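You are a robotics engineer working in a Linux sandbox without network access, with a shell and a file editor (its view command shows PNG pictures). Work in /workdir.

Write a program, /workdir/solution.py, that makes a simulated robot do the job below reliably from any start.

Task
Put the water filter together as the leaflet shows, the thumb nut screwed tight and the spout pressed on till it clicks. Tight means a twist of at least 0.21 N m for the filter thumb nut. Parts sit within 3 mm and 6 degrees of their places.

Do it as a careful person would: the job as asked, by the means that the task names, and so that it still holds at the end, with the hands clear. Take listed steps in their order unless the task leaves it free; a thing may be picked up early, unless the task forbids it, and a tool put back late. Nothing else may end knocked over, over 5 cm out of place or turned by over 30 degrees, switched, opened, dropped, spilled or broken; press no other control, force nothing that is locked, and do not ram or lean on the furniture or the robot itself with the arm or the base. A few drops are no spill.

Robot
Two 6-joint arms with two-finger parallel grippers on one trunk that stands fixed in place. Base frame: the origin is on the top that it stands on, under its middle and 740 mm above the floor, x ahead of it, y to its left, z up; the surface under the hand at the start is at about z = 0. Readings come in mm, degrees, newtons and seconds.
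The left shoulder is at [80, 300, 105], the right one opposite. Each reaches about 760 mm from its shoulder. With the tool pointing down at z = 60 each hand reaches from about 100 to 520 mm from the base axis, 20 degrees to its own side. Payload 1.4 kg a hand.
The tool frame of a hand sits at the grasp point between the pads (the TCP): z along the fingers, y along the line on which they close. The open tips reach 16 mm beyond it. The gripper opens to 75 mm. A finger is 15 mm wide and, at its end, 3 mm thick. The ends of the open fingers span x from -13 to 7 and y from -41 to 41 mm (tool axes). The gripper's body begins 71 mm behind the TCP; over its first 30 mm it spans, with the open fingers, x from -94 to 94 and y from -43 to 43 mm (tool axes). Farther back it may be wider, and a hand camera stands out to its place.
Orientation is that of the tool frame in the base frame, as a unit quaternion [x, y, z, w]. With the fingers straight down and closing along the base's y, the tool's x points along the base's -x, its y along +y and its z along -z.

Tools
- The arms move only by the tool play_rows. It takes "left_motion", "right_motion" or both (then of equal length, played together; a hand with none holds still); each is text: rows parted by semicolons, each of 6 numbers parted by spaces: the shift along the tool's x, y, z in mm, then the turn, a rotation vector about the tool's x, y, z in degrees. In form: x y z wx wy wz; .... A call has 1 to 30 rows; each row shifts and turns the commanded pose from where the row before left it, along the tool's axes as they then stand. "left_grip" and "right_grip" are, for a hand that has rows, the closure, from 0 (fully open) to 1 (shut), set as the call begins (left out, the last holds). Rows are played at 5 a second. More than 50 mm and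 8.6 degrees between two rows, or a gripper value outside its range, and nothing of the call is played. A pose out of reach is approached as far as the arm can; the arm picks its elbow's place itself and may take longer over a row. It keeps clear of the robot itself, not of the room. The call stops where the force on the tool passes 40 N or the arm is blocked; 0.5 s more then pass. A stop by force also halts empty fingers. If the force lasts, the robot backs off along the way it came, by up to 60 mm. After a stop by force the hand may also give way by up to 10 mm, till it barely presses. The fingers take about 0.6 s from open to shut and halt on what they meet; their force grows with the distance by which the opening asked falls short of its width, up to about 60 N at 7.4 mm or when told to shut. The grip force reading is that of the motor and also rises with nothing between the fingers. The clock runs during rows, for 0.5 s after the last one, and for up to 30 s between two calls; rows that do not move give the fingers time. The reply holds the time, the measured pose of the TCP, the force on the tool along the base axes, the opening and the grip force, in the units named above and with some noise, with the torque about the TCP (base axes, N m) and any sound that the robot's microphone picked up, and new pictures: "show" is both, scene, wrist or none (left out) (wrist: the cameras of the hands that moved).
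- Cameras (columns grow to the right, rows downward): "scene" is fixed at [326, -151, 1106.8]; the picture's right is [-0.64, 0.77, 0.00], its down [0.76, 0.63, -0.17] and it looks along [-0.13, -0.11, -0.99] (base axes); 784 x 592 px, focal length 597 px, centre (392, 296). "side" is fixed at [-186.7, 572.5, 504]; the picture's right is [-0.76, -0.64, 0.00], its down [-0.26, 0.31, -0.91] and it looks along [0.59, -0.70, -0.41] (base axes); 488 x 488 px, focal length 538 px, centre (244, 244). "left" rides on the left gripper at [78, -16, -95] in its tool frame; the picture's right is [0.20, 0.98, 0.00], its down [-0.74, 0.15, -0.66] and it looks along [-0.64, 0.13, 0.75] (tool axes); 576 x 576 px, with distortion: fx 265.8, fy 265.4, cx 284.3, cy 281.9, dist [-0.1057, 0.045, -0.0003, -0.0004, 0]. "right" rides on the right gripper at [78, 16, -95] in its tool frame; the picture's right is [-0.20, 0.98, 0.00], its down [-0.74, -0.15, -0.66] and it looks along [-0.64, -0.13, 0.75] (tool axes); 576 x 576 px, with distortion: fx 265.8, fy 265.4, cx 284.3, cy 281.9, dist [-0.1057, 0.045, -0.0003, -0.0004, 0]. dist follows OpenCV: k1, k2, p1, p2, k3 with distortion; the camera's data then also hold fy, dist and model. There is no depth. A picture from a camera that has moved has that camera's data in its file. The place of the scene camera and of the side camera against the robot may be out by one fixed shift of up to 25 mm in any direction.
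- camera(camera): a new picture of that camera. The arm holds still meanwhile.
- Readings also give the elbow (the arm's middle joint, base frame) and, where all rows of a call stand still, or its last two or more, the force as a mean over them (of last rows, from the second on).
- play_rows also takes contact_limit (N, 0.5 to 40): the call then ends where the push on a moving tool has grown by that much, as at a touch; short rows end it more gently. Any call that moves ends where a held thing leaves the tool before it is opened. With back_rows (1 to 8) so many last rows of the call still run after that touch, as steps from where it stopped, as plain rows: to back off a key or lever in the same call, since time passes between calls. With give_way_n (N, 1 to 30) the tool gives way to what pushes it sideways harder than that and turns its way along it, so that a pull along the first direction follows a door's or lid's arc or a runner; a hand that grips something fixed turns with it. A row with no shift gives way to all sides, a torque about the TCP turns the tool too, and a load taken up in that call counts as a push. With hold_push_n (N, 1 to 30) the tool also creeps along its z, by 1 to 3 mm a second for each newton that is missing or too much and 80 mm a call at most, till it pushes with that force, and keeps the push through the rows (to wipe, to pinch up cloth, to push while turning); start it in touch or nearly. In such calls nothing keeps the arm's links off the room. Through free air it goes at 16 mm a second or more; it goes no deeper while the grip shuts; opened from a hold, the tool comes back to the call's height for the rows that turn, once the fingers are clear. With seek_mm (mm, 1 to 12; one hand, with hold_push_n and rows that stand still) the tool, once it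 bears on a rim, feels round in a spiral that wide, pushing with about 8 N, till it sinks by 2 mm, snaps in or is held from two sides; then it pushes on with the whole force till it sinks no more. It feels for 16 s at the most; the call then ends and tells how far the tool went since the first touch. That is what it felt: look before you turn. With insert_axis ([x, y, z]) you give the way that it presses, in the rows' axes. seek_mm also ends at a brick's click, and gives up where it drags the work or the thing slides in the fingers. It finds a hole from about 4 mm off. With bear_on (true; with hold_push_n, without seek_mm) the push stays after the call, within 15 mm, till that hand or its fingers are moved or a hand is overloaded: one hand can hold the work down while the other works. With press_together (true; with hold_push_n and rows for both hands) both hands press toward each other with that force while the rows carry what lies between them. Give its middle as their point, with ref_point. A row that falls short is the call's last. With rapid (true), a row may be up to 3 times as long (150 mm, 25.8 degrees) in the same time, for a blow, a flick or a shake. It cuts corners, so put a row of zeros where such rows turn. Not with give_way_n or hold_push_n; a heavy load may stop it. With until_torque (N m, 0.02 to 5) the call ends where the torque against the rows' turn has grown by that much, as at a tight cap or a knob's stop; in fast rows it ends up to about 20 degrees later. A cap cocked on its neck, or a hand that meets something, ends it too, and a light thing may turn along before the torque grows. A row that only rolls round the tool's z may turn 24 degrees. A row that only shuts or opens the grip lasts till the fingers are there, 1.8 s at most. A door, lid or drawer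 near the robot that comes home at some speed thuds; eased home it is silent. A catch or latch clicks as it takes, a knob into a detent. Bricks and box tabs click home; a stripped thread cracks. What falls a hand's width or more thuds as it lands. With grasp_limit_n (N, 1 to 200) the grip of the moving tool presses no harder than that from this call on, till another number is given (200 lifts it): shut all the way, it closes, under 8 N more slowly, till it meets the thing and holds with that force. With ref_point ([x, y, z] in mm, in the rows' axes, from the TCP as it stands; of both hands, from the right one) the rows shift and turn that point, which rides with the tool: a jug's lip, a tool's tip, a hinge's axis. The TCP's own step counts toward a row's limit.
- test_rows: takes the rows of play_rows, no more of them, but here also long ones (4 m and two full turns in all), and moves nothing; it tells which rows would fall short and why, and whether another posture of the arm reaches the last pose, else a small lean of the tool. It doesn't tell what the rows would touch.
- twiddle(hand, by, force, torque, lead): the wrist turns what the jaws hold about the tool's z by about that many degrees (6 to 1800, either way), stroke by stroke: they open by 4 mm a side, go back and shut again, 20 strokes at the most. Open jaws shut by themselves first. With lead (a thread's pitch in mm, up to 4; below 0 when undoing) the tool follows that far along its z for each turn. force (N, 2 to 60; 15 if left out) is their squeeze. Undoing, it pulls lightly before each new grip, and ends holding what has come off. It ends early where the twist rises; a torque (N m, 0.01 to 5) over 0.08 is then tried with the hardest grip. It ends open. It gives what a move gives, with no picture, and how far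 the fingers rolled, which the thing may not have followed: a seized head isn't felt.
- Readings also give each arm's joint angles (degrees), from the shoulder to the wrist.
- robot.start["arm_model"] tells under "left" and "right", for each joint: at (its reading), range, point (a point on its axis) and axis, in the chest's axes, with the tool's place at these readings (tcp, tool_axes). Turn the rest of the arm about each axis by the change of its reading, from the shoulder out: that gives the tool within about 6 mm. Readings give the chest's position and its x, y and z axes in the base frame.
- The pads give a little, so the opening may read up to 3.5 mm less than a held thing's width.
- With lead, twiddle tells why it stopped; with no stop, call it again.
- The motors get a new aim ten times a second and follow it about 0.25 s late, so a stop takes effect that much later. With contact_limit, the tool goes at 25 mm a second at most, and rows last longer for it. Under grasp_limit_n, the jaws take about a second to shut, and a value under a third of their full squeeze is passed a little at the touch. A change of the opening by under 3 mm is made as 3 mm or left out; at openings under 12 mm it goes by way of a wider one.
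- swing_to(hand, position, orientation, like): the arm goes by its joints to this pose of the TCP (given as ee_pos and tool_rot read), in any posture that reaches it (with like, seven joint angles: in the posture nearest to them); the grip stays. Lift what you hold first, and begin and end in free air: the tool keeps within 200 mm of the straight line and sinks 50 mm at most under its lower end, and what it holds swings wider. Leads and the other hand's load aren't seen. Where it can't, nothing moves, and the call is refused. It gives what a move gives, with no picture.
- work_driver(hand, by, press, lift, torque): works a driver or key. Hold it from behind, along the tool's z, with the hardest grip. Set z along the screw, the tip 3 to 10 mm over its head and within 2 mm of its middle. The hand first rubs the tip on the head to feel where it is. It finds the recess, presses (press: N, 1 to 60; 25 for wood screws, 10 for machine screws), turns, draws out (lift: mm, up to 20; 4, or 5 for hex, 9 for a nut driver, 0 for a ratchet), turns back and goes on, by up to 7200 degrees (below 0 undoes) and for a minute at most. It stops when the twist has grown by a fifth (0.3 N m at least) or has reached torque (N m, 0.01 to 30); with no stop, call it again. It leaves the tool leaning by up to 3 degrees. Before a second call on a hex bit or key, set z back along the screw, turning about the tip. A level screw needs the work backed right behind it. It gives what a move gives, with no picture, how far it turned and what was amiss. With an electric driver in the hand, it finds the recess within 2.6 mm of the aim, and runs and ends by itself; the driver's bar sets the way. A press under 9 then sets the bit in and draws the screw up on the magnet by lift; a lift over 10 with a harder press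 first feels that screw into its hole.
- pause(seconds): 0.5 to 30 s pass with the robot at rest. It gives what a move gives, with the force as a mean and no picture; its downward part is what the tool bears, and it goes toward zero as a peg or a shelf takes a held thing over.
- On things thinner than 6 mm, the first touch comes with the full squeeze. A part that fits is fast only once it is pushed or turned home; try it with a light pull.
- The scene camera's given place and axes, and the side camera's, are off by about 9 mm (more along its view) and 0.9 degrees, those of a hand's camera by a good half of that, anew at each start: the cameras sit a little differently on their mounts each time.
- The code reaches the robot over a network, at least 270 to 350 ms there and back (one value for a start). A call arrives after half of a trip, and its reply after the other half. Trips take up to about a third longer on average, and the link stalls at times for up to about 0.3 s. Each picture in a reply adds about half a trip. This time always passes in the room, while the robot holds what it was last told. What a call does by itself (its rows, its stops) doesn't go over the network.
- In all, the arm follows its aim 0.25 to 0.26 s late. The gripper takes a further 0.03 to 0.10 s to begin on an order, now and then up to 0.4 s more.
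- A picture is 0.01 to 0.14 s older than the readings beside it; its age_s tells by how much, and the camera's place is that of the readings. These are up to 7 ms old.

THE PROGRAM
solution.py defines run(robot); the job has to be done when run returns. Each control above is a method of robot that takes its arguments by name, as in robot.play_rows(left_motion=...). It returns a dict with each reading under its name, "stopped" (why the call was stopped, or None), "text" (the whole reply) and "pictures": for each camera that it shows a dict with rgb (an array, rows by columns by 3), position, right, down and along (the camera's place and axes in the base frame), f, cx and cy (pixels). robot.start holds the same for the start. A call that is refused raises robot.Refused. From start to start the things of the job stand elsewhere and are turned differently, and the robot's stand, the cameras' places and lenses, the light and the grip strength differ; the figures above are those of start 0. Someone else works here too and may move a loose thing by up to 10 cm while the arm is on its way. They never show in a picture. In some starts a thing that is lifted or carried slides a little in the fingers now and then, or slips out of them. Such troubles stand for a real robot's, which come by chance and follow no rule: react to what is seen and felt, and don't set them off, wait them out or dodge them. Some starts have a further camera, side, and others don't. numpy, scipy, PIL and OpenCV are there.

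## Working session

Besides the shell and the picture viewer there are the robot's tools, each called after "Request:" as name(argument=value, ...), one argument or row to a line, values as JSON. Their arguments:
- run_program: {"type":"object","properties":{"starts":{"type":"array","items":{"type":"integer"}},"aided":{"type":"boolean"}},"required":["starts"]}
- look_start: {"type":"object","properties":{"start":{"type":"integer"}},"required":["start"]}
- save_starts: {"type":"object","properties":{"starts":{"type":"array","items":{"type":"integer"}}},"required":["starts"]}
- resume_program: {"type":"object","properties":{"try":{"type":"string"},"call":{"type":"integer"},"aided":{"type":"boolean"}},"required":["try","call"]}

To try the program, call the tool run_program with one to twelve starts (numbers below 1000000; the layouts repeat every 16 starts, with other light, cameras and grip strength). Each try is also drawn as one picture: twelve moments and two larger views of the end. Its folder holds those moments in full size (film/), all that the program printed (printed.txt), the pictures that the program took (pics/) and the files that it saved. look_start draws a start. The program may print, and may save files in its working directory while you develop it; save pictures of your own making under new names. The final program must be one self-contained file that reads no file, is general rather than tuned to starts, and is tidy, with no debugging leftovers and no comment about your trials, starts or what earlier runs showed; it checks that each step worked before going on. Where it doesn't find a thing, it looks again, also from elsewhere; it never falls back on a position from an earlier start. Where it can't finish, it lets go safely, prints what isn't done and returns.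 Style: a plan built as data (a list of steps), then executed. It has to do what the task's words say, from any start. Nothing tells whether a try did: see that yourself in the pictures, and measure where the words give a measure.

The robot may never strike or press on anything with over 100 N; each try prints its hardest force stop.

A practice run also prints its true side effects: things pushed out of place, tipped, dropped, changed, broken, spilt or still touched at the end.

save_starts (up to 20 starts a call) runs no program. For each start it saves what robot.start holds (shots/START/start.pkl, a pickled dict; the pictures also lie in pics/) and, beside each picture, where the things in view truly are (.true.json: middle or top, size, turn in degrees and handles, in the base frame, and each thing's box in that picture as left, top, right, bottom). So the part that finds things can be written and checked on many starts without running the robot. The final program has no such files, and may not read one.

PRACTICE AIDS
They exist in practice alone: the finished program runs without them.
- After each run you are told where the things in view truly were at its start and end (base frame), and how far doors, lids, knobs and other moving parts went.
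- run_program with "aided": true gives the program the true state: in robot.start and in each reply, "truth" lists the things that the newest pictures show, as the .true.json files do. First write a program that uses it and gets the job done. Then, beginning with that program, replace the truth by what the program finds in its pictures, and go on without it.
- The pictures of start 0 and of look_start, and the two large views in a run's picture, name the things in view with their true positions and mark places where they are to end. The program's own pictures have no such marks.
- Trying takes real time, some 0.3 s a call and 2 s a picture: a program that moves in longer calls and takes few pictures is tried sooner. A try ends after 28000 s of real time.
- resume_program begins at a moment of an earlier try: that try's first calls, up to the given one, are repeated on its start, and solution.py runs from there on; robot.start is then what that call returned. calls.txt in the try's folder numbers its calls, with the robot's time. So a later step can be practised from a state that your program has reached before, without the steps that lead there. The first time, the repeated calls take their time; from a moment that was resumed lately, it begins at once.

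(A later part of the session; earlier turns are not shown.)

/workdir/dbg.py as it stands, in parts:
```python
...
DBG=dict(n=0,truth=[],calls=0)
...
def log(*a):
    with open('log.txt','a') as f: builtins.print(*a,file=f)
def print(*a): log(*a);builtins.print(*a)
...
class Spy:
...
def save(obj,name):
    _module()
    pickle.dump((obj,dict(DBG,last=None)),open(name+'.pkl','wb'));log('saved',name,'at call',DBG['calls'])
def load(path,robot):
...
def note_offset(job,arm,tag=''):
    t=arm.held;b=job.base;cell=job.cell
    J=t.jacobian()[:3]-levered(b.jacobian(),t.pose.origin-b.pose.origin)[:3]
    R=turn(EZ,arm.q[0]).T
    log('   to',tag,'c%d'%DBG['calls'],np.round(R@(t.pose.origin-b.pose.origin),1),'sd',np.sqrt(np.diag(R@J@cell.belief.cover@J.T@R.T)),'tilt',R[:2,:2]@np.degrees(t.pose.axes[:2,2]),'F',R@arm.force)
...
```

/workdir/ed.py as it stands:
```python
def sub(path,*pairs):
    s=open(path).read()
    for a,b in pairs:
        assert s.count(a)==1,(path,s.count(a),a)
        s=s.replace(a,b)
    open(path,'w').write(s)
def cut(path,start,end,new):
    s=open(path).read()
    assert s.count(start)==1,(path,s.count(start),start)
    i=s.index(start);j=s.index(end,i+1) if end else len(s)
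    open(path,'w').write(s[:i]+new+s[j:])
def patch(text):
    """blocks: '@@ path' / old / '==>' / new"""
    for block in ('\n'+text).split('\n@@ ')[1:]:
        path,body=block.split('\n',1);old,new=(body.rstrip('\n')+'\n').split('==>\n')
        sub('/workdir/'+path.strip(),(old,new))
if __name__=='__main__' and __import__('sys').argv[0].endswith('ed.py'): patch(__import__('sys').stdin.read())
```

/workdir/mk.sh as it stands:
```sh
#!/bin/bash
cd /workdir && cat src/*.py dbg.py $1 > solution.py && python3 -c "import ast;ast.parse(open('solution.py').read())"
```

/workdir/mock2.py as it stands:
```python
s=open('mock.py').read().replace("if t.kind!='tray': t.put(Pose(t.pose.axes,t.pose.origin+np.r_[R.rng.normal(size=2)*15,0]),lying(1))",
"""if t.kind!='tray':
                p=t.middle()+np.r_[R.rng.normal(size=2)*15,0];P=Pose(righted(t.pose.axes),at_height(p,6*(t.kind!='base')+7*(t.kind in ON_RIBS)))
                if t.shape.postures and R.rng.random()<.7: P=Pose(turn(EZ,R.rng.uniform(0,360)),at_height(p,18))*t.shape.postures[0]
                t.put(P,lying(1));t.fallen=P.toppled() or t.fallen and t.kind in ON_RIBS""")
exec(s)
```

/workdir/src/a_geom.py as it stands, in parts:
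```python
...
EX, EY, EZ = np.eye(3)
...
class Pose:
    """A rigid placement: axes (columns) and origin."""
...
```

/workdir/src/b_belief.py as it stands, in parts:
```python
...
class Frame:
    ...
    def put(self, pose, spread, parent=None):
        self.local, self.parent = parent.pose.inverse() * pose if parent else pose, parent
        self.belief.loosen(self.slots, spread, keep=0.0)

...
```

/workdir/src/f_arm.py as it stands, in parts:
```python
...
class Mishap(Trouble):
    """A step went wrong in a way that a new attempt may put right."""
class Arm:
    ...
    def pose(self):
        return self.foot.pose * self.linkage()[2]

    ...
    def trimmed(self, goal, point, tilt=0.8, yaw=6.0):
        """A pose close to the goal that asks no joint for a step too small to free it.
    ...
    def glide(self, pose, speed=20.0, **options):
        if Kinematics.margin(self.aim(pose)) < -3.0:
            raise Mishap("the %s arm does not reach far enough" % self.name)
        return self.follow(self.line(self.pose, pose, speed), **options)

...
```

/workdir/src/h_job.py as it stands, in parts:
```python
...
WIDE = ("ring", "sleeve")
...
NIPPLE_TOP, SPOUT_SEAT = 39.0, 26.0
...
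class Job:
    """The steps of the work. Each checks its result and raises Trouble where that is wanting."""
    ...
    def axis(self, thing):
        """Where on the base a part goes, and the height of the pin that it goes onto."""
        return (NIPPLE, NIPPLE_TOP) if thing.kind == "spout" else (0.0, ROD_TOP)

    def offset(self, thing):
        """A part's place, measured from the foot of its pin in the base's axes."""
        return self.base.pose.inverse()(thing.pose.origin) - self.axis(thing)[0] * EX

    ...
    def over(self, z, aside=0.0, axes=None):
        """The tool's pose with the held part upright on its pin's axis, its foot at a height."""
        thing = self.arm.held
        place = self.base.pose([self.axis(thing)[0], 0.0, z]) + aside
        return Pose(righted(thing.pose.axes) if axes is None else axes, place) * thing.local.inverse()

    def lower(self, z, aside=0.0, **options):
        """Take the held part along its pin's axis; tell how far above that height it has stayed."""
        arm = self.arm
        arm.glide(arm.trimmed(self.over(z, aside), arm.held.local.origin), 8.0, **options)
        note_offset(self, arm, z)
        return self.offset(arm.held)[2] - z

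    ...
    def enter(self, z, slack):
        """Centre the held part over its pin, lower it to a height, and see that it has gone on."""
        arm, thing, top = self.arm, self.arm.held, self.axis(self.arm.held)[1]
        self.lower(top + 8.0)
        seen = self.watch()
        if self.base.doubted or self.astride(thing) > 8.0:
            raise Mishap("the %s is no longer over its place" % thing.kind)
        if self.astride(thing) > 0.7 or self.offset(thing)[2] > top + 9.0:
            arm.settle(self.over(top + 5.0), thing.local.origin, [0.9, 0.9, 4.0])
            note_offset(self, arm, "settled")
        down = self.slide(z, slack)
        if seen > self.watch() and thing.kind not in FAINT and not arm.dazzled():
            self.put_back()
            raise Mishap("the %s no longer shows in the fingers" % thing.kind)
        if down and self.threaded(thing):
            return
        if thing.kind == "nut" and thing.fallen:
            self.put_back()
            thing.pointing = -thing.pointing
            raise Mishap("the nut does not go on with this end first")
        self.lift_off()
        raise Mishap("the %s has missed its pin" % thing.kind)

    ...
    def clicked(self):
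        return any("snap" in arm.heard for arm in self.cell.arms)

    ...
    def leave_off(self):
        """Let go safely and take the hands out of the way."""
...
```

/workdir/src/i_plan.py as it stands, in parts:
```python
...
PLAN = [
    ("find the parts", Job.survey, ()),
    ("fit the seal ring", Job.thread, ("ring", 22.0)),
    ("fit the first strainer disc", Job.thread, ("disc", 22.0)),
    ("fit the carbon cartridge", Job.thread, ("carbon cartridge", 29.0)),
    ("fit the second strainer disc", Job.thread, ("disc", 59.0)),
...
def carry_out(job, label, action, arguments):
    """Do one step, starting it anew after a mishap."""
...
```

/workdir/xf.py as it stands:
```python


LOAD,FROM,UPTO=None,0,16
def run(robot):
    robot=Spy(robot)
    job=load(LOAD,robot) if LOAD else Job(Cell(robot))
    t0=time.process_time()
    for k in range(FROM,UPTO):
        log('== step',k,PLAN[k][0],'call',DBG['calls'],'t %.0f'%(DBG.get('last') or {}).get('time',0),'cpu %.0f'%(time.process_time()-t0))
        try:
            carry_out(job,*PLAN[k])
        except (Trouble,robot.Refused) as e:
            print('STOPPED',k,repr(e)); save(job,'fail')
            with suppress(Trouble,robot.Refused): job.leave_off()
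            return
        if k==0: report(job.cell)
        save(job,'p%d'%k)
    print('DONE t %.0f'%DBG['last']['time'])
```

```bash
cd /workdir && cat > t66.py <<'EOF'
import pickle,numpy as np,itertools,collections
for kind in ('spout','sleeve'):
    L=pickle.load(open('/tmp/t65_%s.pkl'%kind,'rb'))
    G=collections.defaultdict(list)
    for r,n,s,m0,m1,e,c in L: G[r,s].append((m0,m1,c))
    print(kind)
    for (a,b,a2,b2) in [(.72,.25,9,9),(.72,.25,.62,.15),(.72,.25,.6,.12),(.72,.25,.55,.1),(.72,.25,.5,.08),(.72,.25,.45,.05)]:
        out=[]
        for s in (0.,9.,14.,19.):
            good=bad=n=0
            for (r,ss),ls in G.items():
                if ss!=s: continue
                n+=1;prev=None
                for m0,m1,c in ls:
                    if c is None: prev=None;continue
                    pen=0.002*np.linalg.norm(c[3:])
                    strong=m1>=max(a,m0+b)+pen;weak=m1>=max(a2,m0+b2)+pen
                    if strong or weak and prev is not None and np.linalg.norm((c-prev)[:3])<3.5:
                        ok=abs(c[2])<4 and np.hypot(*c[:2])<3
                        good+=ok;bad+=not ok;break
                    prev=c if weak else None
            out.append('%d: %d/%d bad %d'%(s,good,n,bad))
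        print((a,b,a2,b2),out)
EOF
python3 t66.py
```

```text
spout
(0.72, 0.25, 9, 9) ['0: 0/25 bad 0', '9: 19/25 bad 1', '14: 20/25 bad 3', '19: 23/25 bad 0']
(0.72, 0.25, 0.62, 0.15) ['0: 0/25 bad 0', '9: 21/25 bad 1', '14: 21/25 bad 3', '19: 24/25 bad 0']
(0.72, 0.25, 0.6, 0.12) ['0: 0/25 bad 0', '9: 23/25 bad 1', '14: 21/25 bad 3', '19: 24/25 bad 0']
(0.72, 0.25, 0.55, 0.1) ['0: 0/25 bad 0', '9: 23/25 bad 1', '14: 21/25 bad 3', '19: 24/25 bad 0']
(0.72, 0.25, 0.5, 0.08) ['0: 0/25 bad 0', '9: 24/25 bad 0', '14: 21/25 bad 3', '19: 24/25 bad 0']
(0.72, 0.25, 0.45, 0.05) ['0: 1/25 bad 0', '9: 24/25 bad 0', '14: 21/25 bad 3', '19: 24/25 bad 0']
sleeve
(0.72, 0.25, 9, 9) ['0: 1/26 bad 0', '9: 5/26 bad 1', '14: 6/26 bad 1', '19: 3/26 bad 0']
(0.72, 0.25, 0.62, 0.15) ['0: 1/26 bad 0', '9: 7/26 bad 1', '14: 7/26 bad 1', '19: 4/26 bad 0']
(0.72, 0.25, 0.6, 0.12) ['0: 1/26 bad 0', '9: 8/26 bad 1', '14: 7/26 bad 1', '19: 4/26 bad 0']
(0.72, 0.25, 0.55, 0.1) ['0: 1/26 bad 0', '9: 10/26 bad 1', '14: 7/26 bad 2', '19: 8/26 bad 0']
(0.72, 0.25, 0.5, 0.08) ['0: 2/26 bad 0', '9: 12/26 bad 1', '14: 11/26 bad 2', '19: 9/26 bad 3']
(0.72, 0.25, 0.45, 0.05) ['0: 2/26 bad 0', '9: 13/26 bad 2', '14: 11/26 bad 3', '19: 9/26 bad 3']
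```

```bash
cd /workdir && python3 ed.py <<'EOF'
@@ src/h_job.py
            thing.local, belief.cover, thing.found = before, cover, found
==>
            thing.local, belief.cover, thing.found, thing.match = before, cover, found, match
@@ src/h_job.py
        """Take the held part along its pin's axis; tell how far above that height it has stayed."""
        arm = self.arm
        arm.glide(arm.trimmed(self.over(z, aside), arm.held.local.origin), 8.0, **options)
        note_offset(self, arm, z)
        return self.offset(arm.held)[2] - z
==>
        """Take the held part along its pin's axis; tell how far above that height it has stayed.

        A part that hardly shows and bears on its pin too soon has sunk in the fingers by as much.
        """
        arm, thing = self.arm, self.arm.held
        arm.glide(arm.trimmed(self.over(z, aside), thing.local.origin), 8.0, **options)
        note_offset(self, arm, z)
        short, early = self.offset(thing)[2] - [z, self.axis(thing)[1]]
        if min(short, early) > 3.5 and arm.force[2] > 4.5 and thing.match < 0.62 and thing.kind not in WIDE:
            thing.put(Pose(None, -early * EZ) * thing.pose, [1.0, 0.6, 1.0, 1.2, 1.5, 1.2], arm)
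            raise Mishap("the %s has slid down in the fingers" % thing.kind)
        return short
EOF
cat xr.py; grep -E "saved p1[12]" runs/033_start4[456]/log.txt runs/048_start77/log.txt
```

```text
def run(robot):
    robot=Spy(robot)
    done=load('039_start59/p8',robot);job=load('039_start59/p7',robot);cell=job.cell
    for a in cell.arms: a.restart(robot.start,0.8)
    arm=job.arm=cell.arms[1];sl=cell.all('sleeve')[0];job.source,job.taken=done.source,done.taken
    sl.put(arm.pose*done.taken.inverse()*done.source,np.zeros(6),arm);sl.loosen([0.7,0.4,0.6,1,1,1],TIPS);arm.held=sl
    print('gap',arm.gap,arm.pose.origin)
    if arm.gap>60: arm.held=None;job.expect(sl,26.)
    for k in range(8,10):
        log('== step',k,PLAN[k][0],'call',DBG['calls'])
        try: carry_out(job,*PLAN[k])
        except (Trouble,robot.Refused) as e:
            print('STOPPED',k,repr(e)); save(job,'fail')
            with suppress(Trouble,robot.Refused): job.leave_off()
            return
        save(job,'p%d'%k)
    job.withdraw()
runs/033_start44/log.txt:saved p11 at call 292
runs/033_start44/log.txt:saved p12 at call 314
runs/033_start45/log.txt:saved p11 at call 331
runs/033_start45/log.txt:saved p12 at call 356
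runs/033_start46/log.txt:saved p11 at call 336
runs/033_start46/log.txt:saved p12 at call 350
runs/048_start77/log.txt:saved p11 at call 466
runs/048_start77/log.txt:saved p12 at call 489
```

```bash
cd /workdir && cat > xe.py <<'EOF'


LOAD='033_start46/p12'
_take=Job.take;_seek=Job.seek_in_hand
def take(self,thing,arm,grasp):
    _take(self,thing,arm,grasp)
    if not DBG.get('emu'):
        DBG['emu']=1
        thing.put(Pose(None,[2.0,1.0,13.0])*thing.pose,[0.3,0.2,0.3,0.2,0.2,0.2],arm)
def seek(self,view,held):
    if self.setbacks: _seek(self,view,held)
Job.take=take;Job.seek_in_hand=seek
def run(robot):
    robot=Spy(robot)
    job=load(LOAD,robot)
    for k in range(13,16):
        log('== step',k,PLAN[k][0],'call',DBG['calls'])
        try: carry_out(job,*PLAN[k])
        except (Trouble,robot.Refused) as e:
            print('STOPPED',k,repr(e)); save(job,'fail')
            with suppress(Trouble,robot.Refused): job.leave_off()
            return
    print('DONE')
EOF
./mk.sh xf.py && OMP_NUM_THREADS=1 timeout 500 python3 mock2.py 031_start35/p0 1 0.05 3 4 2>&1 | tail -15; ./mk.sh xe.py
```

```text
press the spout on: the left arm was stopped (held thing left)
3 DONE 425 14s
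fit the carbon cartridge: the right arm was stopped (force)
fit the second strainer disc: the left arm was stopped (held thing left)
fit the resin cartridge: the resin cartridge does not show where it was
fit the mineral cartridge: the left arm was stopped (held thing left)
set the thumb nut on the rod: the left arm was stopped (held thing left)
set the thumb nut on the rod: the left arm was stopped (force)
run the thumb nut down: the left arm was stopped (force)
screw the thumb nut tight: the nut has left the fingers
The thumb nut is tight: 0.35 N m.
set the spout on its nipple: the left arm was stopped (held thing left)
set the spout on its nipple: the left arm was stopped (held thing left)
press the spout on: the fingers did not get the spout
4 DONE 494 18s
```

Request:
resume_program(
  try="033_start46",
  call=350,
)

```text
start 46: the program ran to its end; ended at 1472 s after 158 calls; force stops 0; side effects: none; picture: runs/049_start46/film.png
truly, at the start (base frame, mm): filter base middle [286.0, -193.0, 82.0], turned -2.0 degrees; seal ring middle [154.0, 161.0, 15.0], turned -95.0 degrees; strainer disc middle [210.0, -422.0, 17.0], turned -90.0 degrees; carbon cartridge middle [330.0, -490.0, 21.0], turned -90.0 degrees; strainer disc middle [210.0, -490.0, 17.0], turned -90.0 degrees; resin cartridge middle [330.0, -558.0, 21.0], turned -90.0 degrees; strainer disc middle [210.0, -558.0, 17.0], turned -90.0 degrees; mineral cartridge middle [330.0, -422.0, 21.0], turned -90.0 degrees; filter sleeve middle [313.0, 148.0, 64.0], turned -95.0 degrees; filter lid middle [224.0, 100.0, 14.0], turned -95.0 degrees; filter thumb nut middle [144.0, 52.0, 16.0], turned -95.0 degrees; filter spout middle [281.0, 35.0, 66.0], turned 175.0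 degrees; cartridge tray middle [280.0, -490.0, 9.0], turned -90.0 degrees; small washing tub middle [265.0, -730.0, 45.0], turned -90.0 degrees; small yellow t-shirt middle [276.0, -738.0, 36.0], its own corners (two of the hem, then the upper outer ends) [[251.0, -786.0, 5.0], [259.0, -718.0, 5.0], [244.0, -654.0, 5.0], [317.0, -783.0, 5.0]], the middle of its top edge [294.0, -678.0, 40.0], 19% lying open; housing tray middle [224.0, 100.0, 10.0], turned -95.0 degrees
truly, at the end (base frame, mm): filter base middle [177.0, -73.0, 43.0], turned -8.0 degrees; seal ring middle [149.0, -127.0, 49.0], turned 167.0 degrees; strainer disc middle [150.0, -123.0, 48.0], turned -8.0 degrees; carbon cartridge middle [152.0, -105.0, 46.0], turned -6.0 degrees; strainer disc middle [155.0, -87.0, 44.0], turned -8.0 degrees; resin cartridge middle [158.0, -68.0, 42.0], turned -8.0 degrees; strainer disc middle [160.0, -50.0, 39.0], turned -9.0 degrees; mineral cartridge middle [163.0, -32.0, 37.0], turned -8.0 degrees; filter sleeve middle [158.0, -68.0, 42.0], turned 164.0 degrees; filter lid middle [167.0, -9.0, 35.0], turned 165.0 degrees; filter thumb nut middle [169.0, 8.0, 33.0], turned 174.0 degrees; filter spout middle [259.0, 22.0, 13.0], turned 100.0 degrees; cartridge tray middle [280.0, -490.0, 9.0], turned -90.0 degrees; small washing tub middle [265.0, -730.0, 45.0], turned -90.0 degrees; small yellow t-shirt middle [276.0, -738.0, 36.0], its own corners (two of the hem, then the upper outer ends) [[251.0, -786.0, 5.0], [259.0, -718.0, 5.0], [244.0, -654.0, 5.0], [317.0, -783.0, 5.0]], the middle of its top edge [294.0, -678.0, 40.0], 19% lying open; housing tray middle [225.0, 106.0, 10.0], turned -96.0 degrees
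set the spout on its nipple: the spout has missed its pin
  ! 405 play_rows ['pop']
STOPPED 13 Trouble('the base is nowhere to be seen')
```

```bash
cd /workdir && cut -c1-190 runs/049_start46/log.txt | head -90
```

```text
== step 13 set the spout on its nipple call 350
   look 105 c353 r g0.00 jump [0.1 0.1 0.2 0.1 0.  0. ] tr9 ba7 sp7
   look 106 c357 r g0.00 jump [-0.7  0.1 -0.1  0.   0.1  0.1] tr10 ba8 ri6 di9 ca6 sp8
   choose spout [-22.7 -17.2 -26.5 -17.2 -30.6 -17.2 -34.8   3.6  -7.6   5.9 -16.7   5.3 -28.5   4.5 -43.8   3.7]
   look 107 c359 r g0.00 jump [-0.2  0.1 -0.3  0.   0.1 -0. ] tr10 ba8 re9 ca8 sl6 sp7
   look 108 c361 r g0.00 jump [-0.3  0.4 -0.4  0.   0.1  0.1] tr10 ba8 re9 ca8 sp8
   at [-0.2 -0.4 -0.5 -0.6  0.6  0.2]
   gap 7.0
   look 109 c367 r g0.00 jump [-0.1 -0.1  0.4  0.1  0.  -0.1] tr10 ba8 DI4 re8 ca7 sl5 sp8
   in hand [-2.  -0.2 -0.2 -0.  -0.8 -0.2] [-1.3  1. ]
   look 110 c370 r g0.00 jump [ 0.5 -0.5  0.5 -0.  -0.2  0. ] ba8 li7 ri7 mi9 di9 DI3 di10 re8 nu8 ca6 sl6 SP4
   to 47.0 c371 [ 67.2 -25.1  50.4] sd [0.5 0.9 0.5] tilt [0.8 0.4] F [-1.4 -0.2  0.8]
   look 111 c372 r g0.00 jump [-0.   0.2  0.1  0.  -0.   0. ] ba8 li7 ri7 mi8 di9 DI4 di10 re9 nu7 ca6 sl5 SP4
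   to settled c373 [ 66.9 -24.9  45.8] sd [0.6 1.2 0.5] tilt [1.5 0.4] F [-0.8 -0.3  0.9]
   to 30.0 c374 [ 66.7 -24.5  41.3] sd [0.7 1.2 0.5] tilt [0.9 0.3] F [ 1.8 -0.1 10.7]
   to 46.76958326066827 c375 [ 66.6 -24.2  46. ] sd [0.7 1.2 0.5] tilt [-0.1  0.2] F [ 3.1 -0.2 -0.4]
   look 112 c376 r g0.00 jump [ 0.2 -0.2  0.1 -0.  -0.   0. ] ba8 li6 ri7 mi7 di9 DI3 di9 re9 nu7 CA5 sl6 SP4
   to 30.0 c377 [ 67.9 -24.8  41.3] sd [0.8 1.5 0.5] tilt [-1.2  0.3] F [ 3.5 -0.2 12. ]
   to 46.80132446877063 c378 [ 66.5 -24.8  44.9] sd [0.9 1.4 0.6] tilt [-0.3  0.2] F [-1.8 -1.6 -3.2]
   look 113 c379 r g0.00 jump [ 0.3  0.2  0.2 -0.  -0.   0.1] ba8 li7 ri6 mi8 di9 DI3 di9 re8 nu7 ca5 sl5 SP4
   to 30.0 c380 [ 67.6 -24.6  41.4] sd [0.9 1.7 0.6] tilt [-0.   0.3] F [-5.1 -0.7  7. ]
   to 46.95556055799955 c381 [ 67.3 -24.8  46.8] sd [0.9 1.7 0.6] tilt [-0.8  0.3] F [ 4.3 -0.4  0. ]
   look 114 c382 r g0.00 jump [-0.3 -0.3  0.1 -0.1  0.  -0. ] ba8 li6 ri6 mi8 di9 DI4 di10 re9 nu7 ca6 sl6 SP3
  ! 383 play_rows ['snap']
   to 30.0 c383 [ 66.  -25.7  40.6] sd [1.  1.8 0.6] tilt [0.3 0.5] F [-5.1  1.1  7.4]
   to 46.07476351667025 c384 [ 65.7 -25.5  41.1] sd [1.  1.8 0.6] tilt [0.2 0.5] F [ 3.9  0.5 -3.6]
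   look 115 c385 r g0.00 jump [ 0.2  0.1  0.   0.  -0.   0. ] ba8 li8 ri6 mi8 di9 DI4 di9 re8 nu8 CA5 sl6 SP3
   to 30.0 c386 [ 66.4 -25.2  40.6] sd [1.  2.  0.6] tilt [0.4 0.5] F [-5.3  0.8  6.1]
   to 46.09030937907737 c387 [ 66.2 -25.2  41.3] sd [1.  2.  0.6] tilt [0.2 0.5] F [ 4.6 -0.3 -3.5]
   look 116 c388 r g0.00 jump [-0.1 -0.1 -0.1 -0.   0.   0. ] ba8 li9 ri7 mi9 di9 DI4 di10 re8 nu7 CA5 sl6 SP4
   to 30.0 c389 [ 66.3 -25.2  40.4] sd [1.1 2.2 0.7] tilt [0.5 0.5] F [-7.   1.3  6.3]
   to 45.92359079323957 c390 [ 65.7 -24.9  41.2] sd [1.1 2.2 0.7] tilt [0.5 0.5] F [ 3.8 -1.2 -4.8]
   look 117 c391 r g0.00 jump [ 0.1 -0.1 -0.1 -0.  -0.  -0.1] ba8 li9 ri7 mi7 di9 DI4 di9 re8 nu8 CA5 sl6 SP4
   to 30.0 c392 [ 66.  -24.8  40.2] sd [1.1 2.4 0.7] tilt [0.4 0.4] F [-6.3  0.9  5.9]
   to 45.70451492740837 c393 [ 65.7 -24.8  41.1] sd [1.1 2.4 0.7] tilt [0.2 0.5] F [ 5.7 -1.1 -4.1]
   look 118 c394 r g0.00 jump [ 0.2  0.4  0.1  0.1 -0.  -0.1] ba7 li9 ri7 mi8 di10 DI4 di9 re8 nu8 CA4 sl6 SP3
   to 30.0 c395 [ 66.9 -24.4  40.5] sd [1.1 2.5 0.7] tilt [0.3 0.4] F [-4.8  3.8  6. ]
   look 119 c396 r g0.00 jump [-0.3  0.5  0.3  0.1  0.1  0. ] ba7 li9 ri8 mi8 di9 DI3 di8 re8 nu8 CA5 sl7 SP3
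set the spout on its nipple: the spout has missed its pin
   look 120 c401 r g0.00 jump [ 0.1 -0.  -0.1 -0.  -0.  -0. ] BA5 LI5 RI2 MI4 DI2 DI2 DI4 RE3 NU5 CA4 SL4 SP3
   slid? False 0.33 -> 0.32 [-55.3   0.   10.9   0.  -45.   -0. ]
   look 121 c404 r g0.00 jump [ 0.4 -0.1  0.2 -0.1 -0.1  0.1] tr10 BA1 RI2 RE0 SL2 SP3
  ! 405 play_rows ['pop']
   look 122 c406 r g0.00 jump [ 0.1 -0.1  0.   0.  -0.  -0. ] BA2 LI1 RI2 MI0 DI1 DI0 DI2 RE2 CA3 SL1 SP0
   look 123 c409 r g0.00 jump [ 0.1  0.  -0.  -0.  -0.   0. ] BA1 LI3 MI1 RE0 SL2 SP3
   look 124 c413 r g0.00 jump [-0.6  0.  -0.5 -0.1  0.2  0.2] tr6 BA0 LI0 NU0 SL1 SP4
   look 125 c416 r g0.00 jump [-0.1 -0.1 -0.2 -0.1  0.   0.2] tr9 BA1 LI1 DI0 RE0 NU1 SL1 SP3
   look 126 c419 r g0.00 jump [ 0.  -0.3 -0.2 -0.1  0.  -0. ] tr7 BA0 LI1 RI0 MI0 DI0 DI0 DI0 RE0 NU4 CA0 SL1 SP3
   look 127 c424 r g0.00 jump [-0.  -0.6 -0.1 -0.   0.  -0.1] tr10 BA0 LI1 RI0 MI0 DI0 DI0 DI0 RE1 NU1 CA0 SL0 SP3
   look 128 c427 r g0.00 jump [-0.  -0.   0.1 -0.   0.   0. ] BA1 LI0 RI2 NU1 CA3 SL2 SP4
   look 129 c430 r g0.00 jump [ 0.  0.  0.  0. -0.  0.] BA1 LI4 RI2 MI3 DI1 RE2 NU4 SL3 SP3
   look 130 c432 r g0.00 jump [-0.5  0.3 -0.3  0.1  0.2  0.1] tr10 BA1 RI2 RE1 SL1 SP2
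   look 131 c436 r g0.00 jump [ 0.3 -0.6 -0.9 -0.3  0.  -0. ] tr5 BA1 RI1 DI0 CA0 SP2
   look 132 c440 r g0.00 jump [ 0.7 -0.1  0.3  0.1 -0.  -0.2] tr7 BA1 LI1 RI1 MI0 DI0 DI1 DI0 RE0 CA0 SL1 SP3
   look 133 c444 r g0.00 jump [-0.6 -0.  -0.3 -0.1  0.1  0.2] tr6 SP3
   look 134 c447 r g0.00 jump [ 0.7 -0.5 -0.  -0.1 -0.1 -0.1] tr6 BA1 LI2 RI1 MI1 DI0 DI1 DI0 RE1 CA1 SL1 SP4
   look 135 c451 r g0.00 jump [-0.2 -0.6 -0.6 -0.2  0.1  0. ] tr6 SP3
   look 136 c455 r g0.00 jump [-0.1 -0.4 -0.3 -0.1  0.   0.1] tr7 BA2 RI0 DI2 DI0 DI0 RE0 CA1 SL0 SP4
   look 137 c459 r g0.00 jump [-0.7 -0.6 -1.  -0.2  0.2 -0.1] tr6 SP4
   look 138 c462 r g0.00 jump [ 0.5 -0.7 -0.3 -0.2 -0.1 -0.1] tr8 BA2 DI0 DI0 CA0 sp6
   look 139 c466 r g0.00 jump [ 0.7  0.   0.6 -0.1 -0.2  0.1] tr9 BA1 RI1 DI1 DI0 RE0 CA2 SL1 SP3
   look 140 c469 r g0.00 jump [ 0.4  0.7  0.4  0.1 -0.2  0. ] tr9 SP3
   look 141 c473 r g0.00 jump [-0.2 -0.5  0.2 -0.1  0.  -0.1] tr9 BA0 RI0 MI1 DI0 DI0 DI0 RE0 CA0 SL0 SP4
   look 142 c476 r g0.00 jump [-0.4 -0.1 -0.  -0.   0.1  0. ] tr9 SP4
   look 143 c481 r g0.00 jump [ 0.2  0.2  0.1  0.1 -0.1 -0. ] tr10 BA1 RI1 DI1 DI0 CA1 SP3
   look 144 c484 r g0.00 jump [ 0.5  0.9  0.4  0.2 -0.2  0.1] tr10 BA0 RI0 SP3
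   look 145 c488 r g0.00 jump [-0.7 -0.5  0.  -0.1  0.1 -0.1] tr9 BA1 LI1 RI0 MI2 DI0 DI0 DI0 RE0 NU0 CA0 SL3 SP3
   look 146 c491 r g0.00 jump [-0.1 -0.1 -0.1 -0.   0.1  0. ] tr10 SP3
   look 147 c496 r g0.00 jump [0. 0. 0. 0. 0. 0.] BA1 LI2 RI0 MI0 DI0 DI0 DI0 RE0 NU3 CA0 SL1 SP3
   look 148 c499 r g0.00 jump [-0.4 -0.1 -0.3  0.1  0.1 -0.1] tr9 BA0 LI1 RI0 MI0 DI0 DI0 DI0 RE1 NU2 CA0 SL1 SP2
   look 149 c502 r g0.00 jump [ 0.3  0.3  0.4  0.  -0.1  0.1] tr9 SP3
STOPPED 13 Trouble('the base is nowhere to be seen')
saved fail at call 502
```

View /workdir/runs/049_start46/film.png

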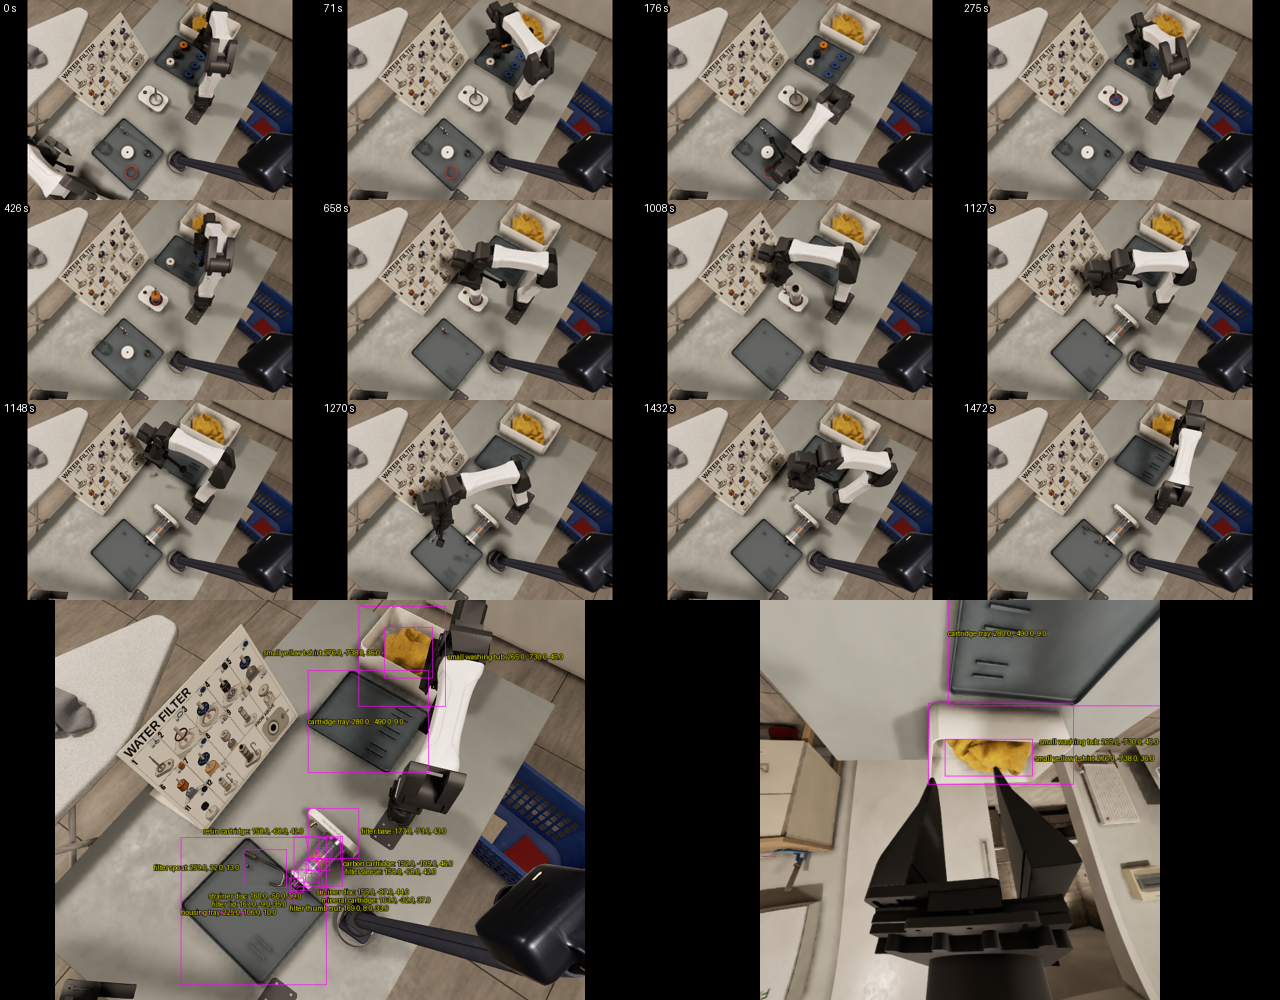

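```bash
cd /workdir; grep -l "snap" runs/*/log.txt | wc -l; grep -B3 -A3 "snap" runs/033_start4[456]/log.txt | cut -c1-200 | head -50
```

```text
43
runs/033_start44/log.txt-   press 8.0 [2.  0.8 5.3] [0.  0.1 0. ] [ 0.5 -0.2 27.1] 
runs/033_start44/log.txt-   press 13.0 [ 0.3 -1.   9.5] [0.2 0.  0. ] [ 0.8  0.4 26.2] 
runs/033_start44/log.txt-   press 18.0 [ 1.5  0.1 13.3] [0.1 0.1 0. ] [ 0.7  0.3 25.8] 
runs/033_start44/log.txt:  ! 354 play_rows ['snap']
runs/033_start44/log.txt:   press 23.0 [ 1.6  0.  19.3] [ 0.2  0.1 -0.1] [ 0.6  0.5 24.3] snap
runs/033_start44/log.txt-   look 111 c358 r jump [-0.3  0.  -0.2 -0.   0.1  0. ] tr9 li8 nu9 sp9
runs/033_start44/log.txt-   seat True 0.88 [ 0.3 -0.1 26.5]
runs/033_start44/log.txt-   spout True [ 0.3 -0.1 26.5] -0.4463581527667443
--
runs/033_start45/log.txt-   press 8.0 [ 0.6 -0.3  3.3] [ 0. -0. -0.] [ 1.  -0.1 27.4] 
runs/033_start45/log.txt-   press 13.0 [ 0.7 -0.3  6.9] [0.1 0.1 0. ] [ 1.4  0.  26.8] 
runs/033_start45/log.txt-   press 18.0 [ 0.2 -1.2 12.9] [-0. -0.  0.] [ 1.8  0.  25.9] 
runs/033_start45/log.txt:  ! 410 play_rows ['snap']
runs/033_start45/log.txt:   press 23.0 [ 2.1 -1.5 16.6] [0.1 0.1 0.1] [ 2.1  0.3 24.8] snap
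runs/033_start45/log.txt-   look 122 c414 r jump [ 0.2 -0.4 -0.3 -0.1  0.  -0. ] ba8 tr9 mi7 re8 li8 RI4 DI5 di8 di9 ca6 nu8 sl6 sp8
runs/033_start45/log.txt-   seat True 0.78 [-0.1  0.1 26.2]
runs/033_start45/log.txt-   spout True [-0.1  0.1 26.2] 1.5475138750159319
--
runs/033_start46/log.txt-   press 13.0 [ 1.8 -0.3  9.4] [0.1 0.  0. ] [-0.4  0.5 28. ] 
runs/033_start46/log.txt-   press 18.0 [ 0.6 -0.4 14.1] [ 0.1 -0.  -0. ] [-0.5  0.3 27.3] 
runs/033_start46/log.txt-   press 23.0 [ 0.8  0.  17.9] [ 0.  -0.1 -0. ] [-0.7  0.2 26.9] 
runs/033_start46/log.txt:  ! 403 play_rows ['snap']
runs/033_start46/log.txt:   press 28.0 [ 1.6 -1.6 23.9] [ 0.2 -0.  -0.1] [-2.8 -0.7 24.4] snap
runs/033_start46/log.txt-   look 123 c407 r jump [-0.  -0.3 -0.4 -0.   0.1 -0.1] tr10 LI6 nu8 sp6
runs/033_start46/log.txt-   seat True 0.60 [ 0.  -0.1 26.1]
runs/033_start46/log.txt-   spout True [ 0.  -0.1 26.1] 0.5567387983594696
```

```bash
cd /workdir && python3 ed.py <<'EOF'
@@ src/h_job.py
        A part that hardly shows and bears on its pin too soon has sunk in the fingers by as much.
        """
        arm, thing = self.arm, self.arm.held
        arm.glide(arm.trimmed(self.over(z, aside), thing.local.origin), 8.0, **options)
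        note_offset(self, arm, z)
        short, early = self.offset(thing)[2] - [z, self.axis(thing)[1]]
        if min(short, early) > 3.5 and arm.force[2] > 4.5 and thing.match < 0.62 and thing.kind not in WIDE:
            thing.put(Pose(None, -early * EZ) * thing.pose, [1.0, 0.6, 1.0, 1.2, 1.5, 1.2], arm)
            raise Mishap("the %s has slid down in the fingers" % thing.kind)
        return short
==>
        A part that clicks home too soon, or hardly shows and bears on its pin too soon, has sunk in the fingers.
        """
        arm, thing, top = self.arm, self.arm.held, self.axis(self.arm.held)[1]
        arm.glide(arm.trimmed(self.over(z, aside), thing.local.origin), 8.0, **options)
        note_offset(self, arm, z)
        borne = self.offset(thing)[2] > max(z, top) + 3.5 and arm.force[2] > 4.5
        if thing.kind == "spout" and self.clicked():
            self.sunk_to(SPOUT_SEAT)
        elif borne and thing.match < 0.6 and thing.kind not in WIDE:
            self.sunk_to(top)
            raise Mishap("the %s has slid down in the fingers" % thing.kind)
        return self.offset(thing)[2] - z

    def sunk_to(self, z):
        thing = self.arm.held
        thing.put(Pose(None, (z - self.offset(thing)[2]) * EZ) * thing.pose, [1.0, 0.6, 1.0, 1.2, 1.5, 1.2], self.arm)
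@@ src/h_job.py
        """Centre the held part over its pin, lower it to a height, and see that it has gone on."""
        arm, thing, top = self.arm, self.arm.held, self.axis(self.arm.held)[1]
==>
        """Centre the held part over its pin, lower it to a height, and see that it has gone on.

        A spout that hardly shows first feels for the edge of its nipple, so as not to be pressed on unawares.
        """
        arm, thing, top = self.arm, self.arm.held, self.axis(self.arm.held)[1]
        if thing.kind == "spout" and thing.match < 0.6:
            for height in np.arange(15.0, -2.0, -4.0):
                self.lower(top + height, 5.0 * self.base.pose.axes[:, 0], free=0.0)
EOF
./mk.sh xe.py
```

```text
(no output)
```

Request:
resume_program(
  try="033_start46",
  call=350,
)

```text
start 46: the program ran to its end; ended at 1114 s after 64 calls; force stops 0; side effects: none; picture: runs/050_start46/film.png
truly, at the start (base frame, mm): filter base middle [286.0, -193.0, 82.0], turned -2.0 degrees; seal ring middle [154.0, 161.0, 15.0], turned -95.0 degrees; strainer disc middle [210.0, -422.0, 17.0], turned -90.0 degrees; carbon cartridge middle [330.0, -490.0, 21.0], turned -90.0 degrees; strainer disc middle [210.0, -490.0, 17.0], turned -90.0 degrees; resin cartridge middle [330.0, -558.0, 21.0], turned -90.0 degrees; strainer disc middle [210.0, -558.0, 17.0], turned -90.0 degrees; mineral cartridge middle [330.0, -422.0, 21.0], turned -90.0 degrees; filter sleeve middle [313.0, 148.0, 64.0], turned -95.0 degrees; filter lid middle [224.0, 100.0, 14.0], turned -95.0 degrees; filter thumb nut middle [144.0, 52.0, 16.0], turned -95.0 degrees; filter spout middle [281.0, 35.0, 66.0], turned 175.0 degrees; cartridge tray middle [280.0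, -490.0, 9.0], turned -90.0 degrees; small washing tub middle [265.0, -730.0, 45.0], turned -90.0 degrees; small yellow t-shirt middle [276.0, -738.0, 36.0], its own corners (two of the hem, then the upper outer ends) [[251.0, -786.0, 5.0], [259.0, -718.0, 5.0], [244.0, -654.0, 5.0], [317.0, -783.0, 5.0]], the middle of its top edge [294.0, -678.0, 40.0], 19% lying open; housing tray middle [224.0, 100.0, 10.0], turned -95.0 degrees
truly, at the end (base frame, mm): filter base middle [285.0, -193.0, 82.0], turned -2.0 degrees; seal ring middle [265.0, -192.0, 24.0], turned -146.0 degrees; carbon cartridge middle [265.0, -192.0, 44.0], turned -26.0 degrees; resin cartridge middle [265.0, -193.0, 81.0], turned -18.0 degrees; mineral cartridge middle [264.0, -193.0, 118.0], turned -23.0 degrees; filter sleeve middle [265.0, -192.0, 84.0], turned -132.0 degrees; filter lid middle [265.0, -193.0, 144.0], turned -138.0 degrees; filter thumb nut middle [265.0, -193.0, 162.0], turned 157.0 degrees; filter spout middle [354.0, -196.0, 86.0], turned -2.0 degrees; cartridge tray middle [280.0, -490.0, 9.0], turned -90.0 degrees; small washing tub middle [265.0, -730.0, 45.0], turned -90.0 degrees; small yellow t-shirt middle [276.0, -738.0, 36.0], its own corners (two of the hem, then the upper outer ends) [[251.0, -786.0, 5.0], [259.0, -718.0, 5.0], [244.0, -654.0, 5.0], [317.0, -783.0, 5.0]], the middle of its top edge [294.0, -678.0, 40.0], 19% lying open; housing tray middle [224.0, 100.0, 10.0], turned -95.0 degrees
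set the spout on its nipple: the spout has slid down in the fingers
DONE
```

```bash
cd /workdir && cut -c1-170 runs/050_start46/log.txt | sed -n 9,40p
```

```text
   look 109 c365 r g0.00 jump [-0.2  0.2 -0.   0.   0.   0.1] tr10 ba8 re9 ca8 SL5 sp8
   in hand [-0.1 -1.6  1.5  0.4 -0.9 -1. ] [-2.8 -0.9]
   look 110 c368 r g0.00 jump [ 0.3 -0.6  0.5 -0.1 -0.1 -0. ] ba8 li6 RI5 mi7 di9 DI3 di9 re8 nu8 ca6 sl6 SP2
   to 54.0 c369 [ 71.6 -25.9  55.6] sd [0.5 1.  0.5] tilt [-1.5  0.7] F [-1.6 -0.4  0.1]
   to 50.0 c370 [ 71.5 -26.   53.6] sd [0.5 1.  0.5] tilt [-1.1  0.7] F [-2.  -0.5  2.4]
   to 46.0 c371 [ 72.  -26.2  53.5] sd [0.5 1.  0.5] tilt [-1.3  0.7] F [-3.9  0.5  5. ]
set the spout on its nipple: the spout has slid down in the fingers
   look 111 c375 r g0.00 jump [-0.1 -0.3  0.1 -0.1 -0.   0.1] ba8 li8 ri6 mi9 di9 DI3 di10 re9 nu7 ca6 sl5 sp8
   to 47.0 c376 [ 67.3 -24.3  48.2] sd [0.4 0.6 0.9] tilt [ 2.5 -0.4] F [-2.2 -0.5 -0.2]
   look 112 c377 r g0.00 jump [ 0.2 -0.1  0.  -0.  -0.1  0.2] ba8 li8 RI5 mi9 di9 DI2 di9 re8 nu8 ca6 sl6 sp8
   to 30.0 c378 [ 66.4 -25.2  30.4] sd [0.7 0.5 0.9] tilt [ 0.2 -0.2] F [ 4.5 -1.2  1.7]
   look 113 c379 r g0.00 jump [ 0.3  0.1  0.2  0.1 -0.  -0. ] tr9 ba8 li7 RI5 mi7 di9 DI3 di8 re8 nu7 CA5 sl5 sp9
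   to 30.0 c380 [ 66.7 -25.3  30.5] sd [0.4 0.5 0.8] tilt [ 0.2 -0.2] F [ 0.3 -1.   0. ]
   look 114 c383 r g0.00 jump [-0.3  0.2 -0.1  0.   0.1 -0. ] ba8 li9 ri6 mi7 di8 DI3 di10 re8 nu7 CA5 SL4 sp8
   seat True 0.83 [ 0.2 -0.2 26.6]
== step 14 press the spout on call 383
   spout yaw -97.2 right 1.0 3.329718731183385 0.0 6.000000000000026
   look 115 c386 r g0.00 jump [ 0.2  0.7  0.3  0.2 -0.1 -0. ] ba7 li10 RI5 di8 di9 re8 nu8 CA5 sl7 sp8
   look 116 c388 r g0.00 jump [-0.   0.4  0.1  0.  -0.   0.1] ba8 li9 RI5 mi8 DI5 di8 re7 nu6 ca8 sl8 sp9
   at [-0.4  0.2 -0.5 -1.4  1.6  8.1]
   gap 7.0
   look 117 c391 r g0.00 jump [ 0.4  0.3 -0.   0.  -0.1 -0.1] ba8 li8 RI5 mi8 DI4 di8 re8 NU4 ca9 sl7 sp8
   look 118 c393 r g0.00 jump [-0.2  0.2 -0.  -0.   0.1  0.1] tr10 li9 NU4
   turned [-0.1  0.3 26.7] 0.1 [-0.4 -0.3] [-1.7 -0.9 -1.1]
   turned [-0.1  0.3 26.7] 0.1 [-0.4 -0.3] [-1.7 -0.9 -1.1]
   look 119 c396 r g0.00 jump [-0.1 -0.5 -0.2 -0.1  0.1 -0. ] tr10 li7 nu7 sp6
   seat True 0.64 [-0.  -0.2 27. ]
   spout yaw 2.4 right 1.0 5.0 0.0 11.999999999999988
   look 120 c398 r g0.00 jump [ 0.   0.2 -0.2  0.   0.  -0. ] tr10 li7 nu7 sp6
   look 121 c400 r g0.00 jump [ 0.  -0.  -0.2 -0.   0.   0. ] tr10 li6 nu7 sp7
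   at [-0.9 -0.1  1.  -0.3  0.7  0.6]
   gap 7.0
```

```bash
cd /workdir && cp -r src old/src_ctx12b && ./mk.sh xf.py && OMP_NUM_THREADS=1 timeout 500 python3 mock2.py 031_start35/p0 1 0.05 5 6 2>&1 | grep -E "DONE|STOP|Error|Trace"; ./mk.sh xf.py; df -h /workdir | tail -1
```

```text
5 DONE 414 15s
6 DONE 397 14s
/dev/vda        252G   28G   54G  35% /
```

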